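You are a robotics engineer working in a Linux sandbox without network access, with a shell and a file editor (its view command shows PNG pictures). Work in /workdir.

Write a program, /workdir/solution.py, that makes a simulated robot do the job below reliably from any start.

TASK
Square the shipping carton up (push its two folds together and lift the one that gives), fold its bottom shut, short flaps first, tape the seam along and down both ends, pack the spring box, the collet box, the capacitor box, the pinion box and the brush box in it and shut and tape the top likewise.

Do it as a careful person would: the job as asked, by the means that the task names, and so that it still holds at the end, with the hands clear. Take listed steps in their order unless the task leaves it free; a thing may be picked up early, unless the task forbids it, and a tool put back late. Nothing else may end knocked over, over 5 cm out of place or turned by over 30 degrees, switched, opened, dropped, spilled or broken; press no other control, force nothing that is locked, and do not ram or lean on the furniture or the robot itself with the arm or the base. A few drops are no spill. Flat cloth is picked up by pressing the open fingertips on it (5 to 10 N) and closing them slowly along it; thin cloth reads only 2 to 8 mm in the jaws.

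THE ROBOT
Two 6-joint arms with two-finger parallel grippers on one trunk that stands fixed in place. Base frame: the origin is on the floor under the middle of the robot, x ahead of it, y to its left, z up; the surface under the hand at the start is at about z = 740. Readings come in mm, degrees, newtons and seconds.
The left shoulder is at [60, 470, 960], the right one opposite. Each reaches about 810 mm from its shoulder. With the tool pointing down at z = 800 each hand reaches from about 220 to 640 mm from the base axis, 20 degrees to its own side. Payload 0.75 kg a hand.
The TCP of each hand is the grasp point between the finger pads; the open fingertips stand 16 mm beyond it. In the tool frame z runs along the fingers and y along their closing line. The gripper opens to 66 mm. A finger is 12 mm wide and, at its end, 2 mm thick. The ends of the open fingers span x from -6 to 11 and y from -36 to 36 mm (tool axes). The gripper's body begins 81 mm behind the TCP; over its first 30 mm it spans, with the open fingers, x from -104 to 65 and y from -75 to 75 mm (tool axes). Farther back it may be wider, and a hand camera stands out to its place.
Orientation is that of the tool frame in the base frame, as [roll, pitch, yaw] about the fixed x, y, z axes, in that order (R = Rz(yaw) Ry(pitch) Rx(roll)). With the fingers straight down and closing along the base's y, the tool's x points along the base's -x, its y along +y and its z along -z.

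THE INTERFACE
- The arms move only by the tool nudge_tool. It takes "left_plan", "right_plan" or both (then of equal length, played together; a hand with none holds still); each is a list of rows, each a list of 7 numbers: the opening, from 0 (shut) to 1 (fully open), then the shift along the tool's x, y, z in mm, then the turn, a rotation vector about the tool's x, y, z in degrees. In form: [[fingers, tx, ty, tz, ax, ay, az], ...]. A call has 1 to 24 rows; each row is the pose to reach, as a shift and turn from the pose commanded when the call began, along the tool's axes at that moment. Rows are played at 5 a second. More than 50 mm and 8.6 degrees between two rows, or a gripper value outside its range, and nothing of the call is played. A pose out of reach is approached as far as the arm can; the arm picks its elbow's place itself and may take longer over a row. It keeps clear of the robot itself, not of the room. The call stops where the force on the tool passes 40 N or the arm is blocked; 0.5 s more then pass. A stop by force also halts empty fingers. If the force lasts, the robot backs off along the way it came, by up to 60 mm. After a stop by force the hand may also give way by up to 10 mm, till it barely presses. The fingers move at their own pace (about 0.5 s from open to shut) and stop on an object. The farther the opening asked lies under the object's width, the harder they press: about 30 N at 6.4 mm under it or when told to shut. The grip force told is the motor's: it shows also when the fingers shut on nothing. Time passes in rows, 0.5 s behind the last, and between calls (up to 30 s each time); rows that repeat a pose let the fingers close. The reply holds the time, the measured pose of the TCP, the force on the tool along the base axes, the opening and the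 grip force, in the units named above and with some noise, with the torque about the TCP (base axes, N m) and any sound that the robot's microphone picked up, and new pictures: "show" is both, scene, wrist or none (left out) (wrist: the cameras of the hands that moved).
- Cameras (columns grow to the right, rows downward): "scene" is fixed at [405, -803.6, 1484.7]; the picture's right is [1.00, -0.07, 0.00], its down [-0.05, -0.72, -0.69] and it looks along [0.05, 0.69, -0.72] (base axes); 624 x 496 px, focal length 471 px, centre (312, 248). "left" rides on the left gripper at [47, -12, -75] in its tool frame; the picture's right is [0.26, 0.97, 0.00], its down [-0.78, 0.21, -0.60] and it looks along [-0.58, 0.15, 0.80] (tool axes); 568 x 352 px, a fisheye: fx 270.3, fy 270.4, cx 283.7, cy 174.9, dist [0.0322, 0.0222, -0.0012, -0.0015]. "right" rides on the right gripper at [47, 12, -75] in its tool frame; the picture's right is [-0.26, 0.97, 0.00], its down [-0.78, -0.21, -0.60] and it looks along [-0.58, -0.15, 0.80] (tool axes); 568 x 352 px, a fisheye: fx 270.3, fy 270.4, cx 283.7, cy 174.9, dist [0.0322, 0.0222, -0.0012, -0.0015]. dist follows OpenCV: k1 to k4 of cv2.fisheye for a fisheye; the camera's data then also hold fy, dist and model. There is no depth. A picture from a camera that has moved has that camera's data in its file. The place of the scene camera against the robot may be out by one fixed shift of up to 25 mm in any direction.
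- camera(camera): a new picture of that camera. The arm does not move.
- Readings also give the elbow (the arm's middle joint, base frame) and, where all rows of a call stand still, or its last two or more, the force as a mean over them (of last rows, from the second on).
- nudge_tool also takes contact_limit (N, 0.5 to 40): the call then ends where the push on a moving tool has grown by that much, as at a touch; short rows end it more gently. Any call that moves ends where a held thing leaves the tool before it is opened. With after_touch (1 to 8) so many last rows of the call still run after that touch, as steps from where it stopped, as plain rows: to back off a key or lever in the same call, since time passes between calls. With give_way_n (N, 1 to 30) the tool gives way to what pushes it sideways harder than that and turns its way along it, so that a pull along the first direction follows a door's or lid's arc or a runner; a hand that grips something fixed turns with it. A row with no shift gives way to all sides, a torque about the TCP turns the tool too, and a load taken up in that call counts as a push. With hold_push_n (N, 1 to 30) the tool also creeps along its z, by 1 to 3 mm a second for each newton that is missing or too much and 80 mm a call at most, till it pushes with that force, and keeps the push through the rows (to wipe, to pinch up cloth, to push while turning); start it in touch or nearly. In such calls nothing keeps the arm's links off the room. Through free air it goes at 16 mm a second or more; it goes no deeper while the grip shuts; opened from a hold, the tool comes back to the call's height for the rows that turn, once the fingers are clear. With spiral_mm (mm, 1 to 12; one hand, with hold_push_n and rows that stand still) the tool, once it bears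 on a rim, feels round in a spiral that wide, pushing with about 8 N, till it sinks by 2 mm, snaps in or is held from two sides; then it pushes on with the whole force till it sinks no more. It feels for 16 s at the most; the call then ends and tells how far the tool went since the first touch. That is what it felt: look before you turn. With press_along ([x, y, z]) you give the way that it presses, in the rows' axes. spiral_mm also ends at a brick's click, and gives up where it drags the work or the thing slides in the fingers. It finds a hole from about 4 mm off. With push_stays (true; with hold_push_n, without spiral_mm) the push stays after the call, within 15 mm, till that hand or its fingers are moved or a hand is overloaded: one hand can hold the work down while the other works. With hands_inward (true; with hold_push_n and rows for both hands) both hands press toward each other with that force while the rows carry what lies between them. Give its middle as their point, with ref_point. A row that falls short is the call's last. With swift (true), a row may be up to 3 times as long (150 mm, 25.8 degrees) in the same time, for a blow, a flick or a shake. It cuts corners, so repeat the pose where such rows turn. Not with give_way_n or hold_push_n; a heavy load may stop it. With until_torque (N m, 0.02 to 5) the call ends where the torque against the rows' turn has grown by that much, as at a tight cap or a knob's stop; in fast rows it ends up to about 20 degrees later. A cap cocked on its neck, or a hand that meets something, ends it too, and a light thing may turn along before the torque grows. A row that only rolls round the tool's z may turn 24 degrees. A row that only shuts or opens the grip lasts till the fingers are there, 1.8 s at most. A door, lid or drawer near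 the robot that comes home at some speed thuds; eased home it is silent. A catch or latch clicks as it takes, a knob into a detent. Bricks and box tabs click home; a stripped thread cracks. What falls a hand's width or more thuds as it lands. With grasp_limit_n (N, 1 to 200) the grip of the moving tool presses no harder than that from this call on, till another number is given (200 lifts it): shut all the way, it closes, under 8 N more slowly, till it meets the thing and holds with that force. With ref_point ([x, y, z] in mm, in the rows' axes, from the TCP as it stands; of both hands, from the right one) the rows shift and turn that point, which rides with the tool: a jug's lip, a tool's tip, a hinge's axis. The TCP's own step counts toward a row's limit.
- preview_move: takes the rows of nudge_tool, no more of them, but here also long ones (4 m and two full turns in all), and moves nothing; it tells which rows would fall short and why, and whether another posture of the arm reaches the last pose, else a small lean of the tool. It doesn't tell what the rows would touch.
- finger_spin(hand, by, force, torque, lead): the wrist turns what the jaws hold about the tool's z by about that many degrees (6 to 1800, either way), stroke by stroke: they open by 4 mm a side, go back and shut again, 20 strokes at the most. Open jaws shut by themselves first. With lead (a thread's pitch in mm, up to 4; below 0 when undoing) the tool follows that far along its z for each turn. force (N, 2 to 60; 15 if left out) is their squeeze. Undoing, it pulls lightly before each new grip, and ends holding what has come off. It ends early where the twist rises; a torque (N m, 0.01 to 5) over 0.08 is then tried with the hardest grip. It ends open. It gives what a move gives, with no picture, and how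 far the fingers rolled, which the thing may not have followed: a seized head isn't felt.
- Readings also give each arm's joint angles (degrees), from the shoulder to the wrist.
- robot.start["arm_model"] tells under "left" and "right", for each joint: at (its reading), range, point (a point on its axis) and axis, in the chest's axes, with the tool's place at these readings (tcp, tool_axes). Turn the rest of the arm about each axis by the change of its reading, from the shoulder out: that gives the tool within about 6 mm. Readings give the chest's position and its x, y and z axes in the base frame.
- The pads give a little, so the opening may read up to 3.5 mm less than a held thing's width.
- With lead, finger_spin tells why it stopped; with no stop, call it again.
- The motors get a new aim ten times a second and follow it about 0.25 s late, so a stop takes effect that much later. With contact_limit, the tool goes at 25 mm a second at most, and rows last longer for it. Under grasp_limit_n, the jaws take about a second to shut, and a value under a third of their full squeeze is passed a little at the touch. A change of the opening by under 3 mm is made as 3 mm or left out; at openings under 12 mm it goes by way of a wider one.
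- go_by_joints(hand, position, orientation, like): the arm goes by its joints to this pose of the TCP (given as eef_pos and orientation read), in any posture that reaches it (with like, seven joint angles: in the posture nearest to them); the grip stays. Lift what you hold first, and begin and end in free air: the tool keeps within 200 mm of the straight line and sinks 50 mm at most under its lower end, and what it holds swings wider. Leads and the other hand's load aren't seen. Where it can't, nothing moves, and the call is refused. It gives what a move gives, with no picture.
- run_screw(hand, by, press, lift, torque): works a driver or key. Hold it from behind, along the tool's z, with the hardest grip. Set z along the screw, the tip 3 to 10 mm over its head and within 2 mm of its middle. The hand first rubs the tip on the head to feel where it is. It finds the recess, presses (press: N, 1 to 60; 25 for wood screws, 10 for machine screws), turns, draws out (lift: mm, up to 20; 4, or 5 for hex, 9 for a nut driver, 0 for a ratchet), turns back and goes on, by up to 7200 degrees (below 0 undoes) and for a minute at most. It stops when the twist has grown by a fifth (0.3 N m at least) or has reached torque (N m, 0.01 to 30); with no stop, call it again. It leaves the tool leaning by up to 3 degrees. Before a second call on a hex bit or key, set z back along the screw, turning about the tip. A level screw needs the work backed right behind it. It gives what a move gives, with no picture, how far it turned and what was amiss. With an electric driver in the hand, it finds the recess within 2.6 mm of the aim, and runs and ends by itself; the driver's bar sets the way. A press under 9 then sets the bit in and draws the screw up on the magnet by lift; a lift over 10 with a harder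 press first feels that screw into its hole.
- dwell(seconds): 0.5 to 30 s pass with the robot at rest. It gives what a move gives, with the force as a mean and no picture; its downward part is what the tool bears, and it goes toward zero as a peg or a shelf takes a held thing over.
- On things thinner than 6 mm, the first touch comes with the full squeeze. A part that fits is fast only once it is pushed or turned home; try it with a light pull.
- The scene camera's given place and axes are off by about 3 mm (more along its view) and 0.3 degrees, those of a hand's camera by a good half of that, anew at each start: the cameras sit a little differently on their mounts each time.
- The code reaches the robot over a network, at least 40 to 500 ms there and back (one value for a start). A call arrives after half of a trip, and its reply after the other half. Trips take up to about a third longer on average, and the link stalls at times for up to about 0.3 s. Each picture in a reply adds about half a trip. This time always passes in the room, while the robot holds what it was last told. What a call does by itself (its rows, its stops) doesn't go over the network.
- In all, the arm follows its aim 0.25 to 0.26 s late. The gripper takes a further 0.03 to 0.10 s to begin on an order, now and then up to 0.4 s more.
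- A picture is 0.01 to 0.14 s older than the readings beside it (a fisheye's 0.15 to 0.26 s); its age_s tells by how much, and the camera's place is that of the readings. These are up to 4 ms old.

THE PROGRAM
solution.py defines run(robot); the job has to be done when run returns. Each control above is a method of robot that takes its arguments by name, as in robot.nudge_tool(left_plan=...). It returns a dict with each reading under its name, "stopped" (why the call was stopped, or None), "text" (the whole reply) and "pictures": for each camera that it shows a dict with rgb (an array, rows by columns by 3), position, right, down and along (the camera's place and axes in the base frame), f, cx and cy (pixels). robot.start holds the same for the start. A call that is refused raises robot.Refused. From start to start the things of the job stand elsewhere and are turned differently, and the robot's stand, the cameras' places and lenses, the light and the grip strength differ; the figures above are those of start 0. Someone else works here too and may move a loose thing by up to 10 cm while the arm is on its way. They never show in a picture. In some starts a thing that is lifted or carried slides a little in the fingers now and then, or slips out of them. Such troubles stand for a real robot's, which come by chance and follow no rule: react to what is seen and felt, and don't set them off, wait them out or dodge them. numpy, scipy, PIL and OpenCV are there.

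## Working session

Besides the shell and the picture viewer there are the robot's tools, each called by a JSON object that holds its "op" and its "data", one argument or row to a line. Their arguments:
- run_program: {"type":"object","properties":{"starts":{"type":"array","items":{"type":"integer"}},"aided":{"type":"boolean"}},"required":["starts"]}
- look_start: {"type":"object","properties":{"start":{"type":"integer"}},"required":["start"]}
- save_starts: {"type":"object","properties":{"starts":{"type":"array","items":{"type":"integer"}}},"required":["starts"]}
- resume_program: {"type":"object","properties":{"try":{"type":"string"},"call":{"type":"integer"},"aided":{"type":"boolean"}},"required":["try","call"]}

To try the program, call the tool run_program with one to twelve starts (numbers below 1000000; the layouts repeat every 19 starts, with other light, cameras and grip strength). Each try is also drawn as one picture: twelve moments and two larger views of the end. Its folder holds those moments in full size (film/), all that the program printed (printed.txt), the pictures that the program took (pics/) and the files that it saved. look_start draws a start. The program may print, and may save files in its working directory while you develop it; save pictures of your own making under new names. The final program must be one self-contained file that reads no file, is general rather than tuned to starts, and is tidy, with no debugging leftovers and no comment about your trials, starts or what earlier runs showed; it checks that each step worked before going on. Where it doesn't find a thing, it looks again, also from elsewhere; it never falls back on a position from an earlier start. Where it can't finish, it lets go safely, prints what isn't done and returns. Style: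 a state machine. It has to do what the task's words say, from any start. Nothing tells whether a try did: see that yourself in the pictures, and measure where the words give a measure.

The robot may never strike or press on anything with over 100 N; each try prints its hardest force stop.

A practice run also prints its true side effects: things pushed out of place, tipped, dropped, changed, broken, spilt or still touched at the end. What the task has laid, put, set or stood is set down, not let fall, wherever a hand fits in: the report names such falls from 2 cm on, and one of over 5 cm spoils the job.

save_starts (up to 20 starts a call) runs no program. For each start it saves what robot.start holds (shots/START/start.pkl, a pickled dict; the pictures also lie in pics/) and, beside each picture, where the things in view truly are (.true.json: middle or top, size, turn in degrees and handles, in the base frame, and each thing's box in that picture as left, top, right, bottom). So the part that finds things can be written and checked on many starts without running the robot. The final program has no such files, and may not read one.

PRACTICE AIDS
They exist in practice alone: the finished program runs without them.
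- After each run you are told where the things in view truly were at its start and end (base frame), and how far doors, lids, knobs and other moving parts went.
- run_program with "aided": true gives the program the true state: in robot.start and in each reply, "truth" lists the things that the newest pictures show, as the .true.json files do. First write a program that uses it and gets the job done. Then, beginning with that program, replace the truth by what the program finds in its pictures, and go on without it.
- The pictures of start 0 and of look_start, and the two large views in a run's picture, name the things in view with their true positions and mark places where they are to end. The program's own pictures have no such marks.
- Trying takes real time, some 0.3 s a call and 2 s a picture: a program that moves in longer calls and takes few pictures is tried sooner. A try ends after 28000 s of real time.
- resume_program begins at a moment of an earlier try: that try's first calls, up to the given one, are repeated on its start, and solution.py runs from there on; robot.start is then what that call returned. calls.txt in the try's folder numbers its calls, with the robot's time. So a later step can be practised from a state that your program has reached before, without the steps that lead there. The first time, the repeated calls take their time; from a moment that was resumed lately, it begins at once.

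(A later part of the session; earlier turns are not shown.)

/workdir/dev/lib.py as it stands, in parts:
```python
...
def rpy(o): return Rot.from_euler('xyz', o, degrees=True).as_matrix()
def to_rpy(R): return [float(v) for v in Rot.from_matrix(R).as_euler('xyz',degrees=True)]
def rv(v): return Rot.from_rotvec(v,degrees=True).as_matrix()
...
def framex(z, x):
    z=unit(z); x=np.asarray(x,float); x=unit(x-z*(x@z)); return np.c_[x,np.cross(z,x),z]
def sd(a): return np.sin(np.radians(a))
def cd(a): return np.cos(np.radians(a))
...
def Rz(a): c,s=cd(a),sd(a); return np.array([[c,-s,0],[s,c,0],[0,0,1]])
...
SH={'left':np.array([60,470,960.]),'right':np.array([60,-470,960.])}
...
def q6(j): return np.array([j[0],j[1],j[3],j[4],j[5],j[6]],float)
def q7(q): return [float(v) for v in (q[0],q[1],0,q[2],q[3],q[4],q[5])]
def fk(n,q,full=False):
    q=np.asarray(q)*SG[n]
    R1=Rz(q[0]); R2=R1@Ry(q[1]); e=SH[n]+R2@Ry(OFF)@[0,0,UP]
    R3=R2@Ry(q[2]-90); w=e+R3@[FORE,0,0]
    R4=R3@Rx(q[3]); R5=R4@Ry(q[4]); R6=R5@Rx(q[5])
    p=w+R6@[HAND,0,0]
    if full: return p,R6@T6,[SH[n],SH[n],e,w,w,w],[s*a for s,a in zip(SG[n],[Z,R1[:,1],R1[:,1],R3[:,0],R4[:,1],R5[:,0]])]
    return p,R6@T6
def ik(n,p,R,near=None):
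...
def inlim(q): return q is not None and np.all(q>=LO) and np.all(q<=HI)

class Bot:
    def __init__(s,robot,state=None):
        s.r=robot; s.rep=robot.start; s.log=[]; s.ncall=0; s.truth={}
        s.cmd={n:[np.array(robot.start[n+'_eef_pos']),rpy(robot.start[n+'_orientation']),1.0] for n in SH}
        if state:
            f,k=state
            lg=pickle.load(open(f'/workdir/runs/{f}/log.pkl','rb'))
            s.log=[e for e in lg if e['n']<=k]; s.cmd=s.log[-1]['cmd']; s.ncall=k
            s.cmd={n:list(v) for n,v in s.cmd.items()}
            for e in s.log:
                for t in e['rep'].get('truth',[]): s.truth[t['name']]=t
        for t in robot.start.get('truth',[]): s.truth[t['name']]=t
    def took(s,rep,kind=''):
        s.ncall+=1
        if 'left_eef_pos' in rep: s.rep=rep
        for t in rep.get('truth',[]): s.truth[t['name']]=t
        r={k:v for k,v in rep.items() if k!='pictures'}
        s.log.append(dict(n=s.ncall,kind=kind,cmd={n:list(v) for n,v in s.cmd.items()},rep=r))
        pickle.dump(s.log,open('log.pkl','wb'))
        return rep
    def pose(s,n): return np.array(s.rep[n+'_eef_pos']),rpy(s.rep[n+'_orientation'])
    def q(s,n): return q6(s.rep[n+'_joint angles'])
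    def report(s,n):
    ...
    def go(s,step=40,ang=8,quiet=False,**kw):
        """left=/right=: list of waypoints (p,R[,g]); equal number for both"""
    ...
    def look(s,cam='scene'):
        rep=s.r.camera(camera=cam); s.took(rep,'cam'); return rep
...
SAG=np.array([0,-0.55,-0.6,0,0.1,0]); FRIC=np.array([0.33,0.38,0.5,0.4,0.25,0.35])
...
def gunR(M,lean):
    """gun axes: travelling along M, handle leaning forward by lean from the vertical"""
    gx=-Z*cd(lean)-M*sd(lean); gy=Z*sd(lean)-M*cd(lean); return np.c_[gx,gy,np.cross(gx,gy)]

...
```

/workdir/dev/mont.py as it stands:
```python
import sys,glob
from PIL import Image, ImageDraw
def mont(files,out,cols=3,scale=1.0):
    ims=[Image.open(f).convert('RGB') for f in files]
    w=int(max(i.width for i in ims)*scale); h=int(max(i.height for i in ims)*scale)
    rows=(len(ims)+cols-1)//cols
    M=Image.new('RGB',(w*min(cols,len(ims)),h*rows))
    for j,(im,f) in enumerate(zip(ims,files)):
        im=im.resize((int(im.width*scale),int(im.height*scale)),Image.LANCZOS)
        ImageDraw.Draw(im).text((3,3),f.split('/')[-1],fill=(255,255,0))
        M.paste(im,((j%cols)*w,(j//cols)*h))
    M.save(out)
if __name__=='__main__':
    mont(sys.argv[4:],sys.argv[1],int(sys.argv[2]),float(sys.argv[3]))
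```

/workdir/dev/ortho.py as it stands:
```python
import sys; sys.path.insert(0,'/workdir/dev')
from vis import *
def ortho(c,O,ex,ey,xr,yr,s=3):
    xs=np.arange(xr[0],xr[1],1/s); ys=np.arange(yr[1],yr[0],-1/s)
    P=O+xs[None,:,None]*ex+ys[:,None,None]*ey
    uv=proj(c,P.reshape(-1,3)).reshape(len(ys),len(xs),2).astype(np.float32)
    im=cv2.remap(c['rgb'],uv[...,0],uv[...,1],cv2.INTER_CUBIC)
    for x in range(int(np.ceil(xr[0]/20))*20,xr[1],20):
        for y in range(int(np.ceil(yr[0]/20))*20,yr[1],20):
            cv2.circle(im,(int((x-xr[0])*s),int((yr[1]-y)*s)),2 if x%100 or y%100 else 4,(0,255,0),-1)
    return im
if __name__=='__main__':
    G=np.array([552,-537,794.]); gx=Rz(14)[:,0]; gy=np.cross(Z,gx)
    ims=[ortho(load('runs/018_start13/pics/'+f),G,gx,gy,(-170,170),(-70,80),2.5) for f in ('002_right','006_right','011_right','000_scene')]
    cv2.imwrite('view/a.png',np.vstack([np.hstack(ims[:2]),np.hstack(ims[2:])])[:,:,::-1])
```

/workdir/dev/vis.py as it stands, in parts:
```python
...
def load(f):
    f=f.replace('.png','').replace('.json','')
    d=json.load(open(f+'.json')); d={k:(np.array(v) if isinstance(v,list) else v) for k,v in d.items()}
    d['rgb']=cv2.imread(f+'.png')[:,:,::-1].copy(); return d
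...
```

```bash
cd /workdir && cat > dev/dry.py <<'E'
"""runs solution.py against a perfect follower, to catch reach and syntax errors"""
import sys,re,os,runpy,pickle,copy
sys.path.insert(0,'/workdir/dev')
from lib import *
src=open('/workdir/solution.py').read()
m=re.search(r"Bot\(robot,\('(\w+)',(\d+)\)",src)
if m:
    lg=[e for e in pickle.load(open(f'/workdir/runs/{m[1]}/log.pkl','rb')) if e['n']<=int(m[2])]
    rep=[e['rep'] for e in lg if 'left_eef_pos' in e['rep']][-1]; cmd={n:list(v) for n,v in lg[-1]['cmd'].items()}
    T={}
    for e in lg:
        for t in e['rep'].get('truth',[]): T[t['name']]=t
    rep=dict(rep,truth=list(T.values()))
else:
    rep=pickle.load(open(f'/workdir/shots/{sys.argv[1]}/start.pkl','rb')); rep['truth']=[]
    cmd={n:[np.array(rep[n+'_eef_pos']),rpy(rep[n+'_orientation']),1] for n in SH}
class F:
    Refused=RuntimeError
    start=rep
    def out(s,like={}):
        global rep
        rep=dict(rep,stopped=None,text='')
        for n in SH:
            q=ik(n,*cmd[n][:2],like.get(n,q6(rep[n+'_joint angles'])))
            assert inlim(q),(n,cmd[n][0],q)
            p,R=fk(n,q-SAG); rep[n+'_eef_pos']=list(p); rep[n+'_orientation']=to_rpy(R); rep[n+'_joint angles']=q7(q-SAG)
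        return rep
    def nudge_tool(s,**k):
        for n in SH:
            if n+'_plan' in k:
                r=k[n+'_plan'][-1]; p,R,_=cmd[n]; cmd[n]=[p+R@r[1:4],R@rv(r[4:]),r[0]]
        return s.out()
    def go_by_joints(s,hand,position,orientation,like=None):
        cmd[hand][:2]=np.array(position),rpy(orientation); return s.out({hand:q6(like)} if like else {})
    def camera(s,camera): return s.out()
    def dwell(s,seconds): return s.out()
os.chdir('/tmp')
import io,contextlib
buf=io.StringIO()
try:
    with contextlib.redirect_stdout(buf): runpy.run_path('/workdir/solution.py')['run'](F())
    print('dry ok')
except Exception as e:
    import traceback; tb=traceback.extract_tb(e.__traceback__)
    print('DRY FAIL',repr(e),[(t.lineno,t.line[:90]) for t in tb if 'solution' in t.filename])
if '-v' in sys.argv: print(buf.getvalue())
E
cat > solution.py <<'E'
import sys; sys.path.insert(0,'/workdir/dev')
from lib import *
def run(robot):
    b=Bot(robot,('043_start18',324))
    R=framex([0.35,-0.85,-0.35],[0,0,-1])
    b.go(left=[([450,150,1000],None),([630,10,950],R)]); b.look('left')
    R=framex([0.35,-0.8,-0.5],[1,0,0])
    b.go(left=[([620,10,950],R)]); b.look('left')
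E
python3 dev/dry.py
```

```text
dry ok
```

{"op": "resume_program", "data": {
  "try": "runs/043_start18",
  "call": 324,
  "aided": true
}}

```text
start 18: the program ran to its end; ended at 440 s after 4 calls; force stops 0; side effects: sp gun is still touched; picture: runs/044_start18/film.png
truly, at the start (base frame, mm): shipping carton middle [463.0, -45.0, 742.0], turned -90.0 degrees; spring box middle [440.0, 269.0, 753.0], turned -82.0 degrees; shipping carton inside top [421.0, -45.0, 818.0], turned -90.0 degrees; collet box middle [370.0, 283.0, 755.0], turned -106.0 degrees; capacitor box middle [462.0, 148.0, 756.0], turned -169.0 degrees; pinion box middle [515.0, 281.0, 758.0], turned -7.0 degrees; brush box middle [593.0, 277.0, 752.0], turned 98.0 degrees; shipping carton front bottom flap middle [377.0, -44.0, 742.0], turned to 0.0 degrees (shut 90.0, open 0.0); shipping carton back bottom flap middle [376.0, -194.0, 751.0], turned to 0.0 degrees (shut 90.0, open 0.0); shipping carton left bottom flap middle [381.0, -9.0, 748.0], turned to 0.0 degrees (shut 90.0, open 0.0); shipping carton right bottom flap middle [380.0, -229.0, 744.0], turned to -0.0 degrees (shut 90.0, open 0.0); shipping carton left wall middle [463.0, -10.0, 748.0], turned to 2.0 degrees (shut 90.0, open 0.0); shipping carton back wall middle [462.0, -195.0, 751.0], turned to 178.0 degrees (shut 90.0, open 0.0); shipping carton right wall middle [462.0, -230.0, 744.0], turned to 2.0 degrees (shut 90.0, open 0.0); shipping carton front top flap middle [550.0, -45.0, 742.0], turned to 0.0 degrees (shut 90.0, open 0.0); shipping carton left top flap middle [546.0, -10.0, 748.0], turned to 0.0 degrees (shut 90.0, open 0.0)
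truly, at the end (base frame, mm): shipping carton middle [418.0, -174.0, 864.0], turned -2.0 degrees; spring box middle [440.0, 269.0, 753.0], turned -82.0 degrees; shipping carton inside top [421.0, -97.0, 906.0], turned -2.0 degrees; collet box middle [370.0, 283.0, 755.0], turned -106.0 degrees; capacitor box middle [466.0, 166.0, 756.0], turned 173.0 degrees; pinion box middle [515.0, 281.0, 758.0], turned -7.0 degrees; brush box middle [593.0, 277.0, 752.0], turned 98.0 degrees; red tape gun middle [390.0, -346.0, 1124.0], turned -3.0 degrees; shipping carton right wall middle [533.0, -101.0, 864.0], turned to 89.6 degrees (shut 90.0, open 0.0); shipping carton right bottom flap middle [495.0, -99.0, 908.0], turned to 89.9 degrees (shut 90.0, open 0.0); leaflet middle [783.0, 44.0, 873.0], turned -73.0 degrees; shipping carton right top flap middle [533.0, -101.0, 782.0], turned to -0.0 degrees (shut 90.0, open 0.0); shipping carton back wall middle [425.0, -20.0, 864.0], turned to 90.4 degrees (shut 90.0, open 0.0); shipping carton back bottom flap middle [424.0, -58.0, 912.0], turned to 90.2 degrees (shut 90.0, open 0.0); shipping carton back top flap middle [425.0, -21.0, 778.0], turned to 1.3 degrees (shut 90.0, open 0.0); shipping carton front bottom flap middle [420.0, -135.0, 912.0], turned to 90.2 degrees (shut 90.0, open 0.0)
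truly, parts that move: shipping carton front bottom flap turns from 90 (shut) to 0 (open) degrees: 0 at the start, 0 to 90.2 on the way, 90.2 at the end; shipping carton back bottom flap turns from 90 (shut) to 0 (open) degrees: 0 at the start, 0 to 90.2 on the way, 90.2 at the end; shipping carton left bottom flap turns from 90 (shut) to 0 (open) degrees: 0 at the start, 0 to 89.9 on the way, 89.9 at the end; shipping carton right bottom flap turns from 90 (shut) to 0 (open) degrees: -0 at the start, -0 to 89.9 on the way, 89.9 at the end; shipping carton left wall turns from 90 (shut) to 0 (open) degrees: 2 at the start, 2 to 89.6 on the way, 89.6 at the end; shipping carton back wall turns from 90 (shut) to 0 (open) degrees: 178 at the start, 90.4 to 178 on the way, 90.4 at the end; shipping carton right wall turns from 90 (shut) to 0 (open) degrees: 2 at the start, 2 to 89.6 on the way, 89.6 at the end; shipping carton front top flap turns from 90 (shut) to 0 (open) degrees: 0 at the start, 0 to 0 on the way, 0 at the end
#325 t=435.6 l at [625.7  11.1 932.4] d=[ -4.3   1.1 -17.6] r=[ 1.3  1.5 -0.1] F=[-13.9   7.3   1.9] op=65.9 stops so far: 1, the hardest at 40 N
#327 t=439.6 l at [620.   13.7 916.4] d=[  0.    3.7 -33.6] r=[1.2 2.6 0.3] F=[14.5 -7.4 -3.7] op=65.9 stops so far: 1, the hardest at 40 N
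```

```bash
cd /workdir && P=$(ls -d runs/* | tail -1)/pics; python3 dev/mont.py view/a.png 2 1.3 $(ls $P/*_left.png | tail -2)
```

```text
(no output)
```

View /workdir/view/a.png

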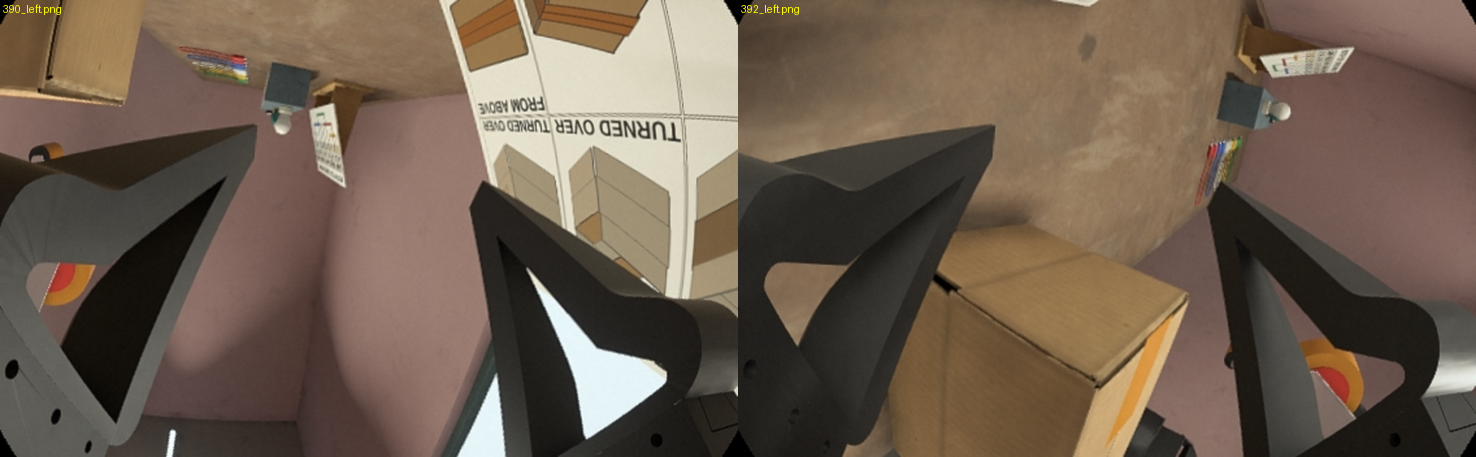

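```bash
cd /workdir && cat > /tmp/t.py <<'E'
import sys; sys.path.insert(0,'/workdir/dev')
from lib import *
np.set_printoptions(precision=0)
relp=np.array([-215,35,-5.])
def score(W,yaw,phi,H=174,l0=5,l1=45,show=False):
    relR=framex([cd(phi),0,-sd(phi)],[-1,0,0])
    U=Rz(yaw)[:,0]; W=np.array([*W,740+H]); q=None; Q=[]; dm=0
    for u,h,lam in ((145,-45,l0),(124,-45,l0),(124,12,l0+10),(60,12,25),(0,12,30),(-60,12,38),(-124,12,l1),(-124,-50,l1),(-150,-50,l1)):
        A=gunR(-U,lam); p=W+u*U+h*Z+A@relp; R=A@relR
        dm=max(dm,np.linalg.norm(p-200*R[:,2]-SH['right']))
        q=ik('right',p,R,q)
        if q is None: return None
        Q.append(q)
        if show: print(u,h,lam,p,q)
    Q=np.array(Q); Q[:,5]=np.degrees(np.unwrap(np.radians(Q[:,5])))
    return dm,np.abs(Q[:,4]).min(),Q[:,5].min(),Q[:,5].max(),Q[:,2].max()
for phi in (30,45):
  for W in ((430,-90),(430,-160),(430,-230),(400,-160),(460,-300)):
    print(phi,W,' | '.join(f"{y}: {np.array(s)}" for y in (-60,-45,-30,-15,0,15,30,45) for s in [score(W,y,phi)] if s))
E
python3 /tmp/t.py
```

```text
30 (430, -90) -30: [584.  67. 146. 207.  71.]
30 (430, -160) -45: [574.  64. 151. 210.  77.] | -30: [561.  61. 137. 214.  92.] | -15: [599.  54. 127. 213. 115.]
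30 (430, -230) -60: [589.  60. 157. 213.  90.] | -45: [513.  64. 141. 217.  90.] | -30: [546.  58. 128. 218. 109.] | -15: [581.  52. 118. 214. 128.]
30 (400, -160) -45: [572.  62. 152. 213.  82.] | -30: [537.  62. 137. 216.  92.] | -15: [575.  56. 126. 215. 114.]
30 (460, -300) -60: [535.  62. 145. 217.  89.] | -45: [529.  59. 131. 219. 102.] | -30: [565.  54. 121. 217. 122.] | -15: [598.  50. 111. 207. 139.]
45 (430, -90) -45: [585.  43. 151. 212.  83.] | -30: [540.  43. 133. 219.  89.] | -15: [587.  36. 124. 221. 113.]
45 (430, -160) -60: [602.  38. 163. 213. 100.] | -45: [522.  44. 138. 221.  93.] | -30: [520.  40. 123. 225. 106.] | -15: [565.  35. 114. 224. 127.]
45 (430, -230) -60: [540.  39. 146. 224. 104.] | -45: [465.  42. 126. 227. 104.] | -30: [509.  38. 114. 228. 121.] | -15: [552.  35. 106. 222. 139.] | 0: [593.  30.  86. 197. 151.]
45 (400, -160) -60: [599.  37. 166. 215. 105.] | -45: [522.  42. 139. 223.  97.] | -30: [496.  40. 122. 226. 106.] | -15: [540.  36.   7. 149. 126.] | 0: [583.  31.  11. 141. 142.]
45 (460, -300) -60: [485.  45. 130. 227. 103.] | -45: [489.  40. 116. 229. 115.] | -30: [533.  36.   1. 138. 134.] | -15: [574.  33.   6. 127. 148.]
```

```bash
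cd /workdir && cat > /tmp/t2.py <<'E'
import sys; sys.path.insert(0,'/workdir/dev')
from ortho import *
G=np.array([552,-537,742.]); gx=Rz(14)[:,0]; gy=np.cross(Z,gx)
ims=[ortho(load('runs/018_start13/pics/'+f),G,gx,gy,(-170,170),(-90,80),2.4) for f in ('002_right','006_right','011_right','000_scene')]
cv2.imwrite('view/a.png',np.vstack([np.hstack(ims[:2]),np.hstack(ims[2:])])[:,:,::-1])
E
python3 /tmp/t2.py
```

```text
(no output)
```

View /workdir/view/a.png

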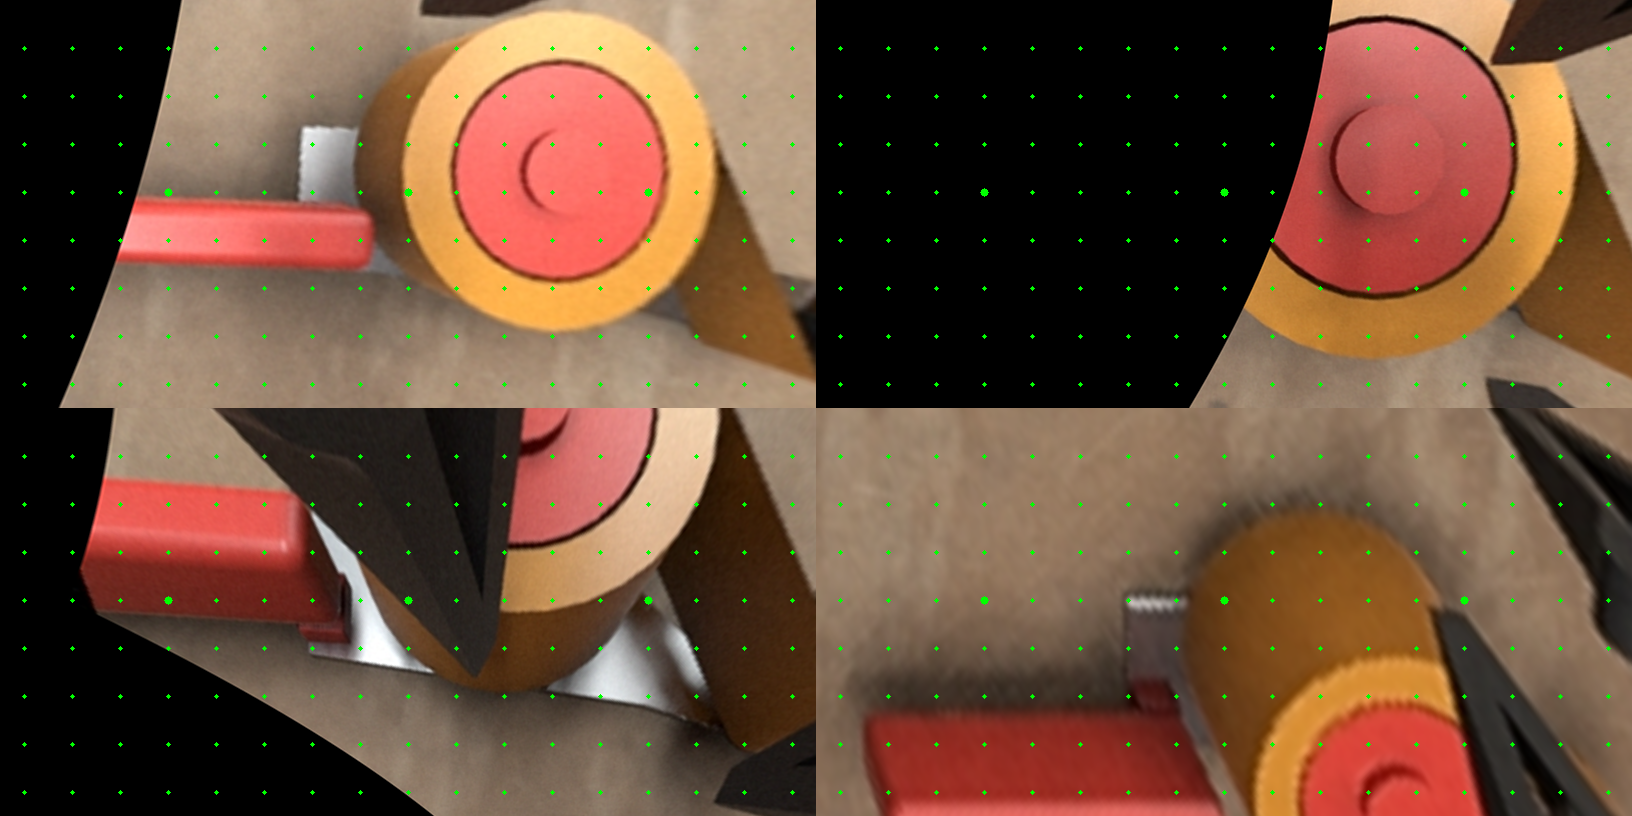

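```bash
cd /workdir; cat dev/lib.py; ls runs | tail -5; ls dev
```

```text
import numpy as np, pickle, os
from scipy.spatial.transform import Rotation as Rot, Slerp
np.set_printoptions(suppress=True, precision=1, linewidth=200)
Z=np.array([0,0,1.0])
def rpy(o): return Rot.from_euler('xyz', o, degrees=True).as_matrix()
def to_rpy(R): return [float(v) for v in Rot.from_matrix(R).as_euler('xyz',degrees=True)]
def rv(v): return Rot.from_rotvec(v,degrees=True).as_matrix()
def to_rv(R): return Rot.from_matrix(R).as_rotvec(degrees=True)
def unit(v): v=np.asarray(v,float); return v/np.linalg.norm(v)
def frame(z, y):
    z=unit(z); y=np.asarray(y,float); y=unit(y-z*(y@z)); return np.c_[np.cross(y,z),y,z]
def framex(z, x):
    z=unit(z); x=np.asarray(x,float); x=unit(x-z*(x@z)); return np.c_[x,np.cross(z,x),z]
def sd(a): return np.sin(np.radians(a))
def cd(a): return np.cos(np.radians(a))
def Rx(a): c,s=cd(a),sd(a); return np.array([[1,0,0],[0,c,-s],[0,s,c]])
def Ry(a): c,s=cd(a),sd(a); return np.array([[c,0,s],[0,1,0],[-s,0,c]])
def Rz(a): c,s=cd(a),sd(a); return np.array([[c,-s,0],[s,c,0],[0,0,1]])
UP,FORE,HAND,OFF=305.94,300.0,200.0,11.31
SH={'left':np.array([60,470,960.]),'right':np.array([60,-470,960.])}
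SG={'left':np.array([-1,1,1,-1,1,-1]),'right':np.ones(6)}
LO=np.array([-175,-104,2,-175,-105,-175.]); HI=np.array([175,70,178,175,126,175.])
T6=Ry(90)
def q6(j): return np.array([j[0],j[1],j[3],j[4],j[5],j[6]],float)
def q7(q): return [float(v) for v in (q[0],q[1],0,q[2],q[3],q[4],q[5])]
def fk(n,q,full=False):
    q=np.asarray(q)*SG[n]
    R1=Rz(q[0]); R2=R1@Ry(q[1]); e=SH[n]+R2@Ry(OFF)@[0,0,UP]
    R3=R2@Ry(q[2]-90); w=e+R3@[FORE,0,0]
    R4=R3@Rx(q[3]); R5=R4@Ry(q[4]); R6=R5@Rx(q[5])
    p=w+R6@[HAND,0,0]
    if full: return p,R6@T6,[SH[n],SH[n],e,w,w,w],[s*a for s,a in zip(SG[n],[Z,R1[:,1],R1[:,1],R3[:,0],R4[:,1],R5[:,0]])]
    return p,R6@T6
def ik(n,p,R,near=None):
    w=np.asarray(p)-HAND*R[:,2]-SH[n]
    d=np.linalg.norm(w)
    if d>UP+FORE-0.5: return None
    q1=np.degrees(np.arctan2(w[1],w[0])); r=np.hypot(w[0],w[1])
    a=np.degrees(np.arccos((UP*UP+d*d-FORE*FORE)/(2*UP*d))); b=np.degrees(np.arccos((UP*UP+FORE*FORE-d*d)/(2*UP*FORE)))
    q2=np.degrees(np.arctan2(r,w[2]))-a-OFF; q3=180-b+OFF
    M=(Rz(q1)@Ry(q2+q3-90)).T@R@T6.T
    q5=np.degrees(np.arccos(np.clip(M[0,0],-1,1))); q4=np.degrees(np.arctan2(M[1,0],-M[2,0])); q6_=np.degrees(np.arctan2(M[0,1],M[0,2]))
    wr=lambda a:(a+180)%360-180
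    c=[np.array([q1,q2,q3,q4,q5,q6_])*SG[n],np.array([q1,q2,q3,wr(q4+180),-q5,wr(q6_+180)])*SG[n]]
    if near is None: return c[0]
    return min(c,key=lambda q:np.abs(q-near).sum())
def inlim(q): return q is not None and np.all(q>=LO) and np.all(q<=HI)

class Bot:
    def __init__(s,robot,state=None):
        s.r=robot; s.rep=robot.start; s.log=[]; s.ncall=0; s.truth={}
        s.cmd={n:[np.array(robot.start[n+'_eef_pos']),rpy(robot.start[n+'_orientation']),1.0] for n in SH}
        if state:
            f,k=state
            lg=pickle.load(open(f'/workdir/runs/{f}/log.pkl','rb'))
            s.log=[e for e in lg if e['n']<=k]; s.cmd=s.log[-1]['cmd']; s.ncall=k
            s.cmd={n:list(v) for n,v in s.cmd.items()}
            for e in s.log:
                for t in e['rep'].get('truth',[]): s.truth[t['name']]=t
        for t in robot.start.get('truth',[]): s.truth[t['name']]=t
    def took(s,rep,kind=''):
        s.ncall+=1
        if 'left_eef_pos' in rep: s.rep=rep
        for t in rep.get('truth',[]): s.truth[t['name']]=t
        r={k:v for k,v in rep.items() if k!='pictures'}
        s.log.append(dict(n=s.ncall,kind=kind,cmd={n:list(v) for n,v in s.cmd.items()},rep=r))
        pickle.dump(s.log,open('log.pkl','wb'))
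        return rep
    def pose(s,n): return np.array(s.rep[n+'_eef_pos']),rpy(s.rep[n+'_orientation'])
    def q(s,n): return q6(s.rep[n+'_joint angles'])
    def report(s,n):
        p,R=s.pose(n); c=s.cmd[n]
        extra=[l for l in s.rep['text'].split('\n') if not l.startswith(('left_','right_','chest','clock')) and 'joints allow' not in l]
        print(f"#{s.ncall} t={s.rep['clock']} {n[0]} at {p} d={p-c[0]} r={to_rv(R@c[1].T)} F={np.array(s.rep[n+'_force'])} op={s.rep[n+'_opening']} {(s.rep['stopped'] or ' '.join(extra))[:110]}")
    def joint(s,n,p,R,like=None):
        kw={} if like is None else {'like':q7(like)}
        rep=s.r.go_by_joints(hand=n,position=[float(v) for v in p],orientation=to_rpy(R),**kw)
        s.cmd[n][:2]=[np.array(p,float),R]; s.took(rep,'joint'); s.report(n); return rep
    def go(s,step=40,ang=8,quiet=False,**kw):
        """left=/right=: list of waypoints (p,R[,g]); equal number for both"""
        way={n:kw.pop(n) for n in SH if n in kw}
        for n in way:
            if not isinstance(way[n],list): way[n]=[way[n]]
        K=max(len(w) for w in way.values())
        for n in way: way[n]=way[n]+[way[n][-1]]*(K-len(way[n]))
        cur={n:list(s.cmd[n]) for n in way}; rows={n:[] for n in way}
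        for k in range(K):
            tg={}
            m=1
            for n in way:
                w=way[n][k]; p=cur[n][0] if w[0] is None else np.array(w[0],float); R=cur[n][1] if w[1] is None else w[1]; g=w[2] if len(w)>2 else cur[n][2]
                tg[n]=[p,R,g]
                m=max(m,np.ceil(np.linalg.norm(p-cur[n][0])/step-1e-6),np.ceil(np.linalg.norm(to_rv(cur[n][1].T@R))/ang-1e-6))
            for n in way:
                d=to_rv(cur[n][1].T@tg[n][1])
                for i in range(1,int(m)+1):
                    rows[n].append([cur[n][0]+(tg[n][0]-cur[n][0])*i/m,cur[n][1]@rv(d*i/m),tg[n][2]])
                cur[n]=tg[n]
        N=len(next(iter(rows.values()))); show=kw.pop('show',None)
        for n in way:
            q=s.q(n)
            for p,R,g in rows[n]:
                q2=ik(n,p,R,q)
                if not inlim(q2): raise RuntimeError(f'out of reach {n} {p} {q2}')
                q=q2
        for a in range(0,N,24):
            plan={}
            for n in way:
                p0,R0,_=s.cmd[n]
                plan[n+'_plan']=[[float(v) for v in (g,*(R0.T@(p-p0)),*to_rv(R0.T@R))] for p,R,g in rows[n][a:a+24]]
            if a+24>=N and show: plan['show']=show
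            rep=s.r.nudge_tool(**plan,**kw)
            for n in way: s.cmd[n]=list(rows[n][a:a+24][-1])
            s.took(rep,'nudge')
            if 'out of reach' in rep['text'] or 'would meet' in rep['text']: print('!!',notes(rep))
            if rep['stopped']:
                for n in way: s.cmd[n][:2]=s.pose(n)
                break
        if not quiet or rep['stopped']:
            for n in way: s.report(n)
        return rep
    def settle(s,tol=2.0,n_it=3,**tg):
        """integral correction of position toward targets {hand:(p,R)}"""
        for it in range(n_it):
            way={}
            for n,(p,R) in tg.items():
                a,A=s.pose(n)
                if np.linalg.norm(p-a)>tol: way[n]=(s.cmd[n][0]+(p-a),None)
            if not way: break
            s.go(quiet=True,**way)
        for n,(p,R) in tg.items(): print('   settled',n,s.pose(n)[0]-p,'#',s.ncall)
    def look(s,cam='scene'):
        rep=s.r.camera(camera=cam); s.took(rep,'cam'); return rep
    def dwell(s,t): return s.took(s.r.dwell(seconds=t),'dwell')
    def state(s,rep=None,gun=False):
        rep=rep or s.look()
        out=f"#{s.ncall} "
        for t in rep['truth']:
            n=t['name']
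            if n=='shipping carton': out+=f"C{t['centre']} yaw{t['yaw']} tilt{t['tilt']} "
            elif 'now' in t: out+=''.join(w[0] for w in n.split()[2:]).upper().replace('F','f',0)+f"={t['now']:.0f} "
            elif 'tape' in n and gun: out+=str(t)
        print(out)

KP=np.array([85,265,227,48,70,25])*np.pi/180   # N m / deg
SAG=np.array([0,-0.55,-0.6,0,0.1,0]); FRIC=np.array([0.33,0.38,0.5,0.4,0.25,0.35])
def jac(n,q,tip=0):
    p,R,P,A=fk(n,q,True); p=p+tip*R[:,2]
    return np.array([np.r_[np.cross(a,(p-o)/1000),a] for o,a in zip(P,A)]).T
def loaded(b,n,p,R,F,tip=14,g=None):
    """command that makes the hand at (p,R) push with F"""
    q=ik(n,p,R,b.q(n)); dq=jac(n,q,tip)[:3].T@np.asarray(F,float)/KP
    r=fk(n,q+dq+SAG)
    return r if g is None else (*r,g)
def push(b,n,tip=14):
    p,R=b.pose(n); q=ik(n,p,R,b.q(n)); qc=ik(n,b.cmd[n][0],b.cmd[n][1],q)
    if qc is None or q is None: return np.zeros(3)
    w=1/(FRIC*KP)
    return np.linalg.lstsq(jac(n,q,tip)[:3].T*w[:,None],(qc-q-SAG)*KP*w,rcond=None)[0]

def rel(b,**kw):
    """rows given as base-frame shifts from the present command: hand=[(g,dp),...]"""
    plan={}
    for n in SH:
        if n in kw:
            R=b.cmd[n][1]; plan[n+'_plan']=[[float(v) for v in (g,*(R.T@np.asarray(d,float)),0,0,0)] for g,d in kw.pop(n)]
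    rep=b.r.nudge_tool(**plan,**kw); b.took(rep,'rel')
    return rep
def notes(rep): return ' | '.join(l for l in rep['text'].split('\n') if not l.startswith(('left_','right_','chest','clock')) and 'joints allow' not in l)
def touch(b,hands,drop=12):
    """lower until the tips rest on the table; returns"""
    b.go(quiet=True,step=4,**{n:(b.cmd[n][0]-drop*Z,None) for n in hands})

def place(b,tol=0.8,n_it=5,verbose=True,**tg):
    """joint-space correction with the friction dead band jumped"""
    for it in range(n_it):
        way={}
        for n,t in tg.items():
            p,R=t[:2]; a,A=b.pose(n)
            if np.linalg.norm(p-a)<=tol: continue
            q=ik(n,a,A,b.q(n)); qd=ik(n,p,R,q); qc=ik(n,*b.cmd[n][:2],q)
            e=qd-q; lead=qc-q-SAG
            # wrist joints: only fix large errors, and let the first three joints make up for the rest
            move=np.abs(e)>np.array([0,0,0,1.0,1.0,1.5]); J=jac(n,q)[:3]*1000*np.pi/180
            e[3:]*=move[3:]
            e[:3]=np.linalg.solve(J[:,:3],p-a-J[:,3:]@e[3:])
            move[:3]=np.abs(e[:3])>0.03
            s=np.sign(e); new=np.where(s*lead>0.6*FRIC,lead,s*0.8*FRIC)
            qn=np.where(move,q+e+SAG+new,qc)
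            way[n]=fk(n,qn)
        if not way: break
        b.go(quiet=True,**way)
    if verbose: print('   placed',*[f"{n} {b.pose(n)[0]-t[0]}" for n,t in tg.items()],'#',b.ncall,'it',it)
def find_table(b,n,drop=30,step=3):
    z=b.pose(n)[0][2]; out=[]
    for i in range(int(drop/step)):
        b.go(quiet=True,**{n:(b.cmd[n][0]-step*Z,None)})
        z2=b.pose(n)[0][2]; out.append(round(z2,1))
        if len(out)>3 and out[-3]-out[-1]<0.4*step: break
    print('   z',out)
    return out[-1]

def touch_down(b,hands,step=2.5,maxn=16):
    """lower until each hand stalls; returns reading heights"""
    hist={n:[b.pose(n)[0][2]] for n in hands}; todo=list(hands)
    for i in range(maxn):
        b.go(quiet=True,**{n:(b.cmd[n][0]-step*Z,None) for n in todo})
        for n in list(todo):
            h=hist[n]; h.append(round(b.pose(n)[0][2],1))
            if h[0]-h[-1]>5 and h[-2]-h[-1]<0.35*step: todo.remove(n)
        if not todo: break
    print('   z',{n:np.array(h) for n,h in hist.items()},'#',b.ncall)
    return {n:h[-1] for n,h in hist.items()}

def tru(b,*keys):
    for k,t in b.truth.items():
        if any(x in k for x in keys): print('   ',{a:v for a,v in t.items() if a not in('box','size','moves','shut_open')})

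ROLLER=np.array([141.5,-50.5,0])
def gunpose(t):
    """gun axes from truth (centre, handle, yaw, tilt): ambiguous in general, good for small roll"""
    gx=np.array([cd(t['yaw'])*cd(t['tilt']),sd(t['yaw'])*cd(t['tilt']),-sd(t['tilt'])]); gy=np.array([-sd(t['yaw']),cd(t['yaw']),0])
    return np.array(t['centre']),np.c_[gx,gy,np.cross(gx,gy)]
def gunR(M,lean):
    """gun axes: travelling along M, handle leaning forward by lean from the vertical"""
    gx=-Z*cd(lean)-M*sd(lean); gy=Z*sd(lean)-M*cd(lean); return np.c_[gx,gy,np.cross(gx,gy)]

CAMP={'left':np.array([47,-12,-75.]),'right':np.array([47,12,-75.])}
def aim(n,at,frm,up=Z,near=None,tiltup=22):
    """tool pose that puts the hand camera at frm, seeing `at` above the fingertips"""
    d=unit(np.asarray(at,float)-frm); u=unit(up-d*(up@d)); a=36-tiltup
    z=d*cd(a)+u*sd(a); R=framex(z,u)
    return np.asarray(frm)-R@CAMP[n],R

def standing(b):
    """centre on the table, axis toward the far end, axis to the left, from the truth"""
    T=b.truth; g=lambda n:np.array(T['shipping carton'+n]['centre'])
    c=g(''); yaw=T['shipping carton']['yaw']
    W=(c+g(' back wall'))/2; W[2]=740
    U=Rz(yaw)[:,0]; U=U if U[0]>0 else -U
    return W,U,np.cross(Z,U)
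def ld(b,n,p,R,g=None,F=(0,0,0)):
    """p = fingertip place"""
    return loaded(b,n,np.asarray(p)-16*R[:,2],R,F,g=g)
def tip(b,n): p,R=b.pose(n); return p+16*R[:,2]

def servo(b,path,R,g,n_per=1,gain=0.6,fmax=25,tol=6,extra=4,off=None,verbose=False,state=False):
    """path: list of {hand: tip place}; integrates the tip error into an offset"""
    off=off or {n:np.zeros(3) for n in path[0]}
    for i,T in enumerate(path):
        for it in range(extra):
            b.go(quiet=True,step=6,**{n:ld(b,n,T[n]+off[n],R[n],g) for n in T})
            e={n:T[n]-tip(b,n) for n in T}
            for n in T:
                F=push(b,n); d=gain*e[n]
                if np.linalg.norm(F)>fmax and d@F>0: d=d-unit(F)*(d@unit(F))
                off[n]=off[n]+d
            if max(np.linalg.norm(v) for v in e.values())<tol: break
        if verbose:
            print(i,it,*[f"{-e[n]} F{push(b,n)}" for n in T],end=' ')
            b.state() if state else print()
    return off

def roller(b):
    t=b.truth['red tape gun']; G=np.array(t['centre']); h=np.array(t['handles'][0])
    return t
040_start18
041_start18
042_start18
043_start18
044_start18
__pycache__
an1.py
an2.py
crop.py
dry.py
heard.py
lib.py
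mont.py
ortho.py
vis.py
```

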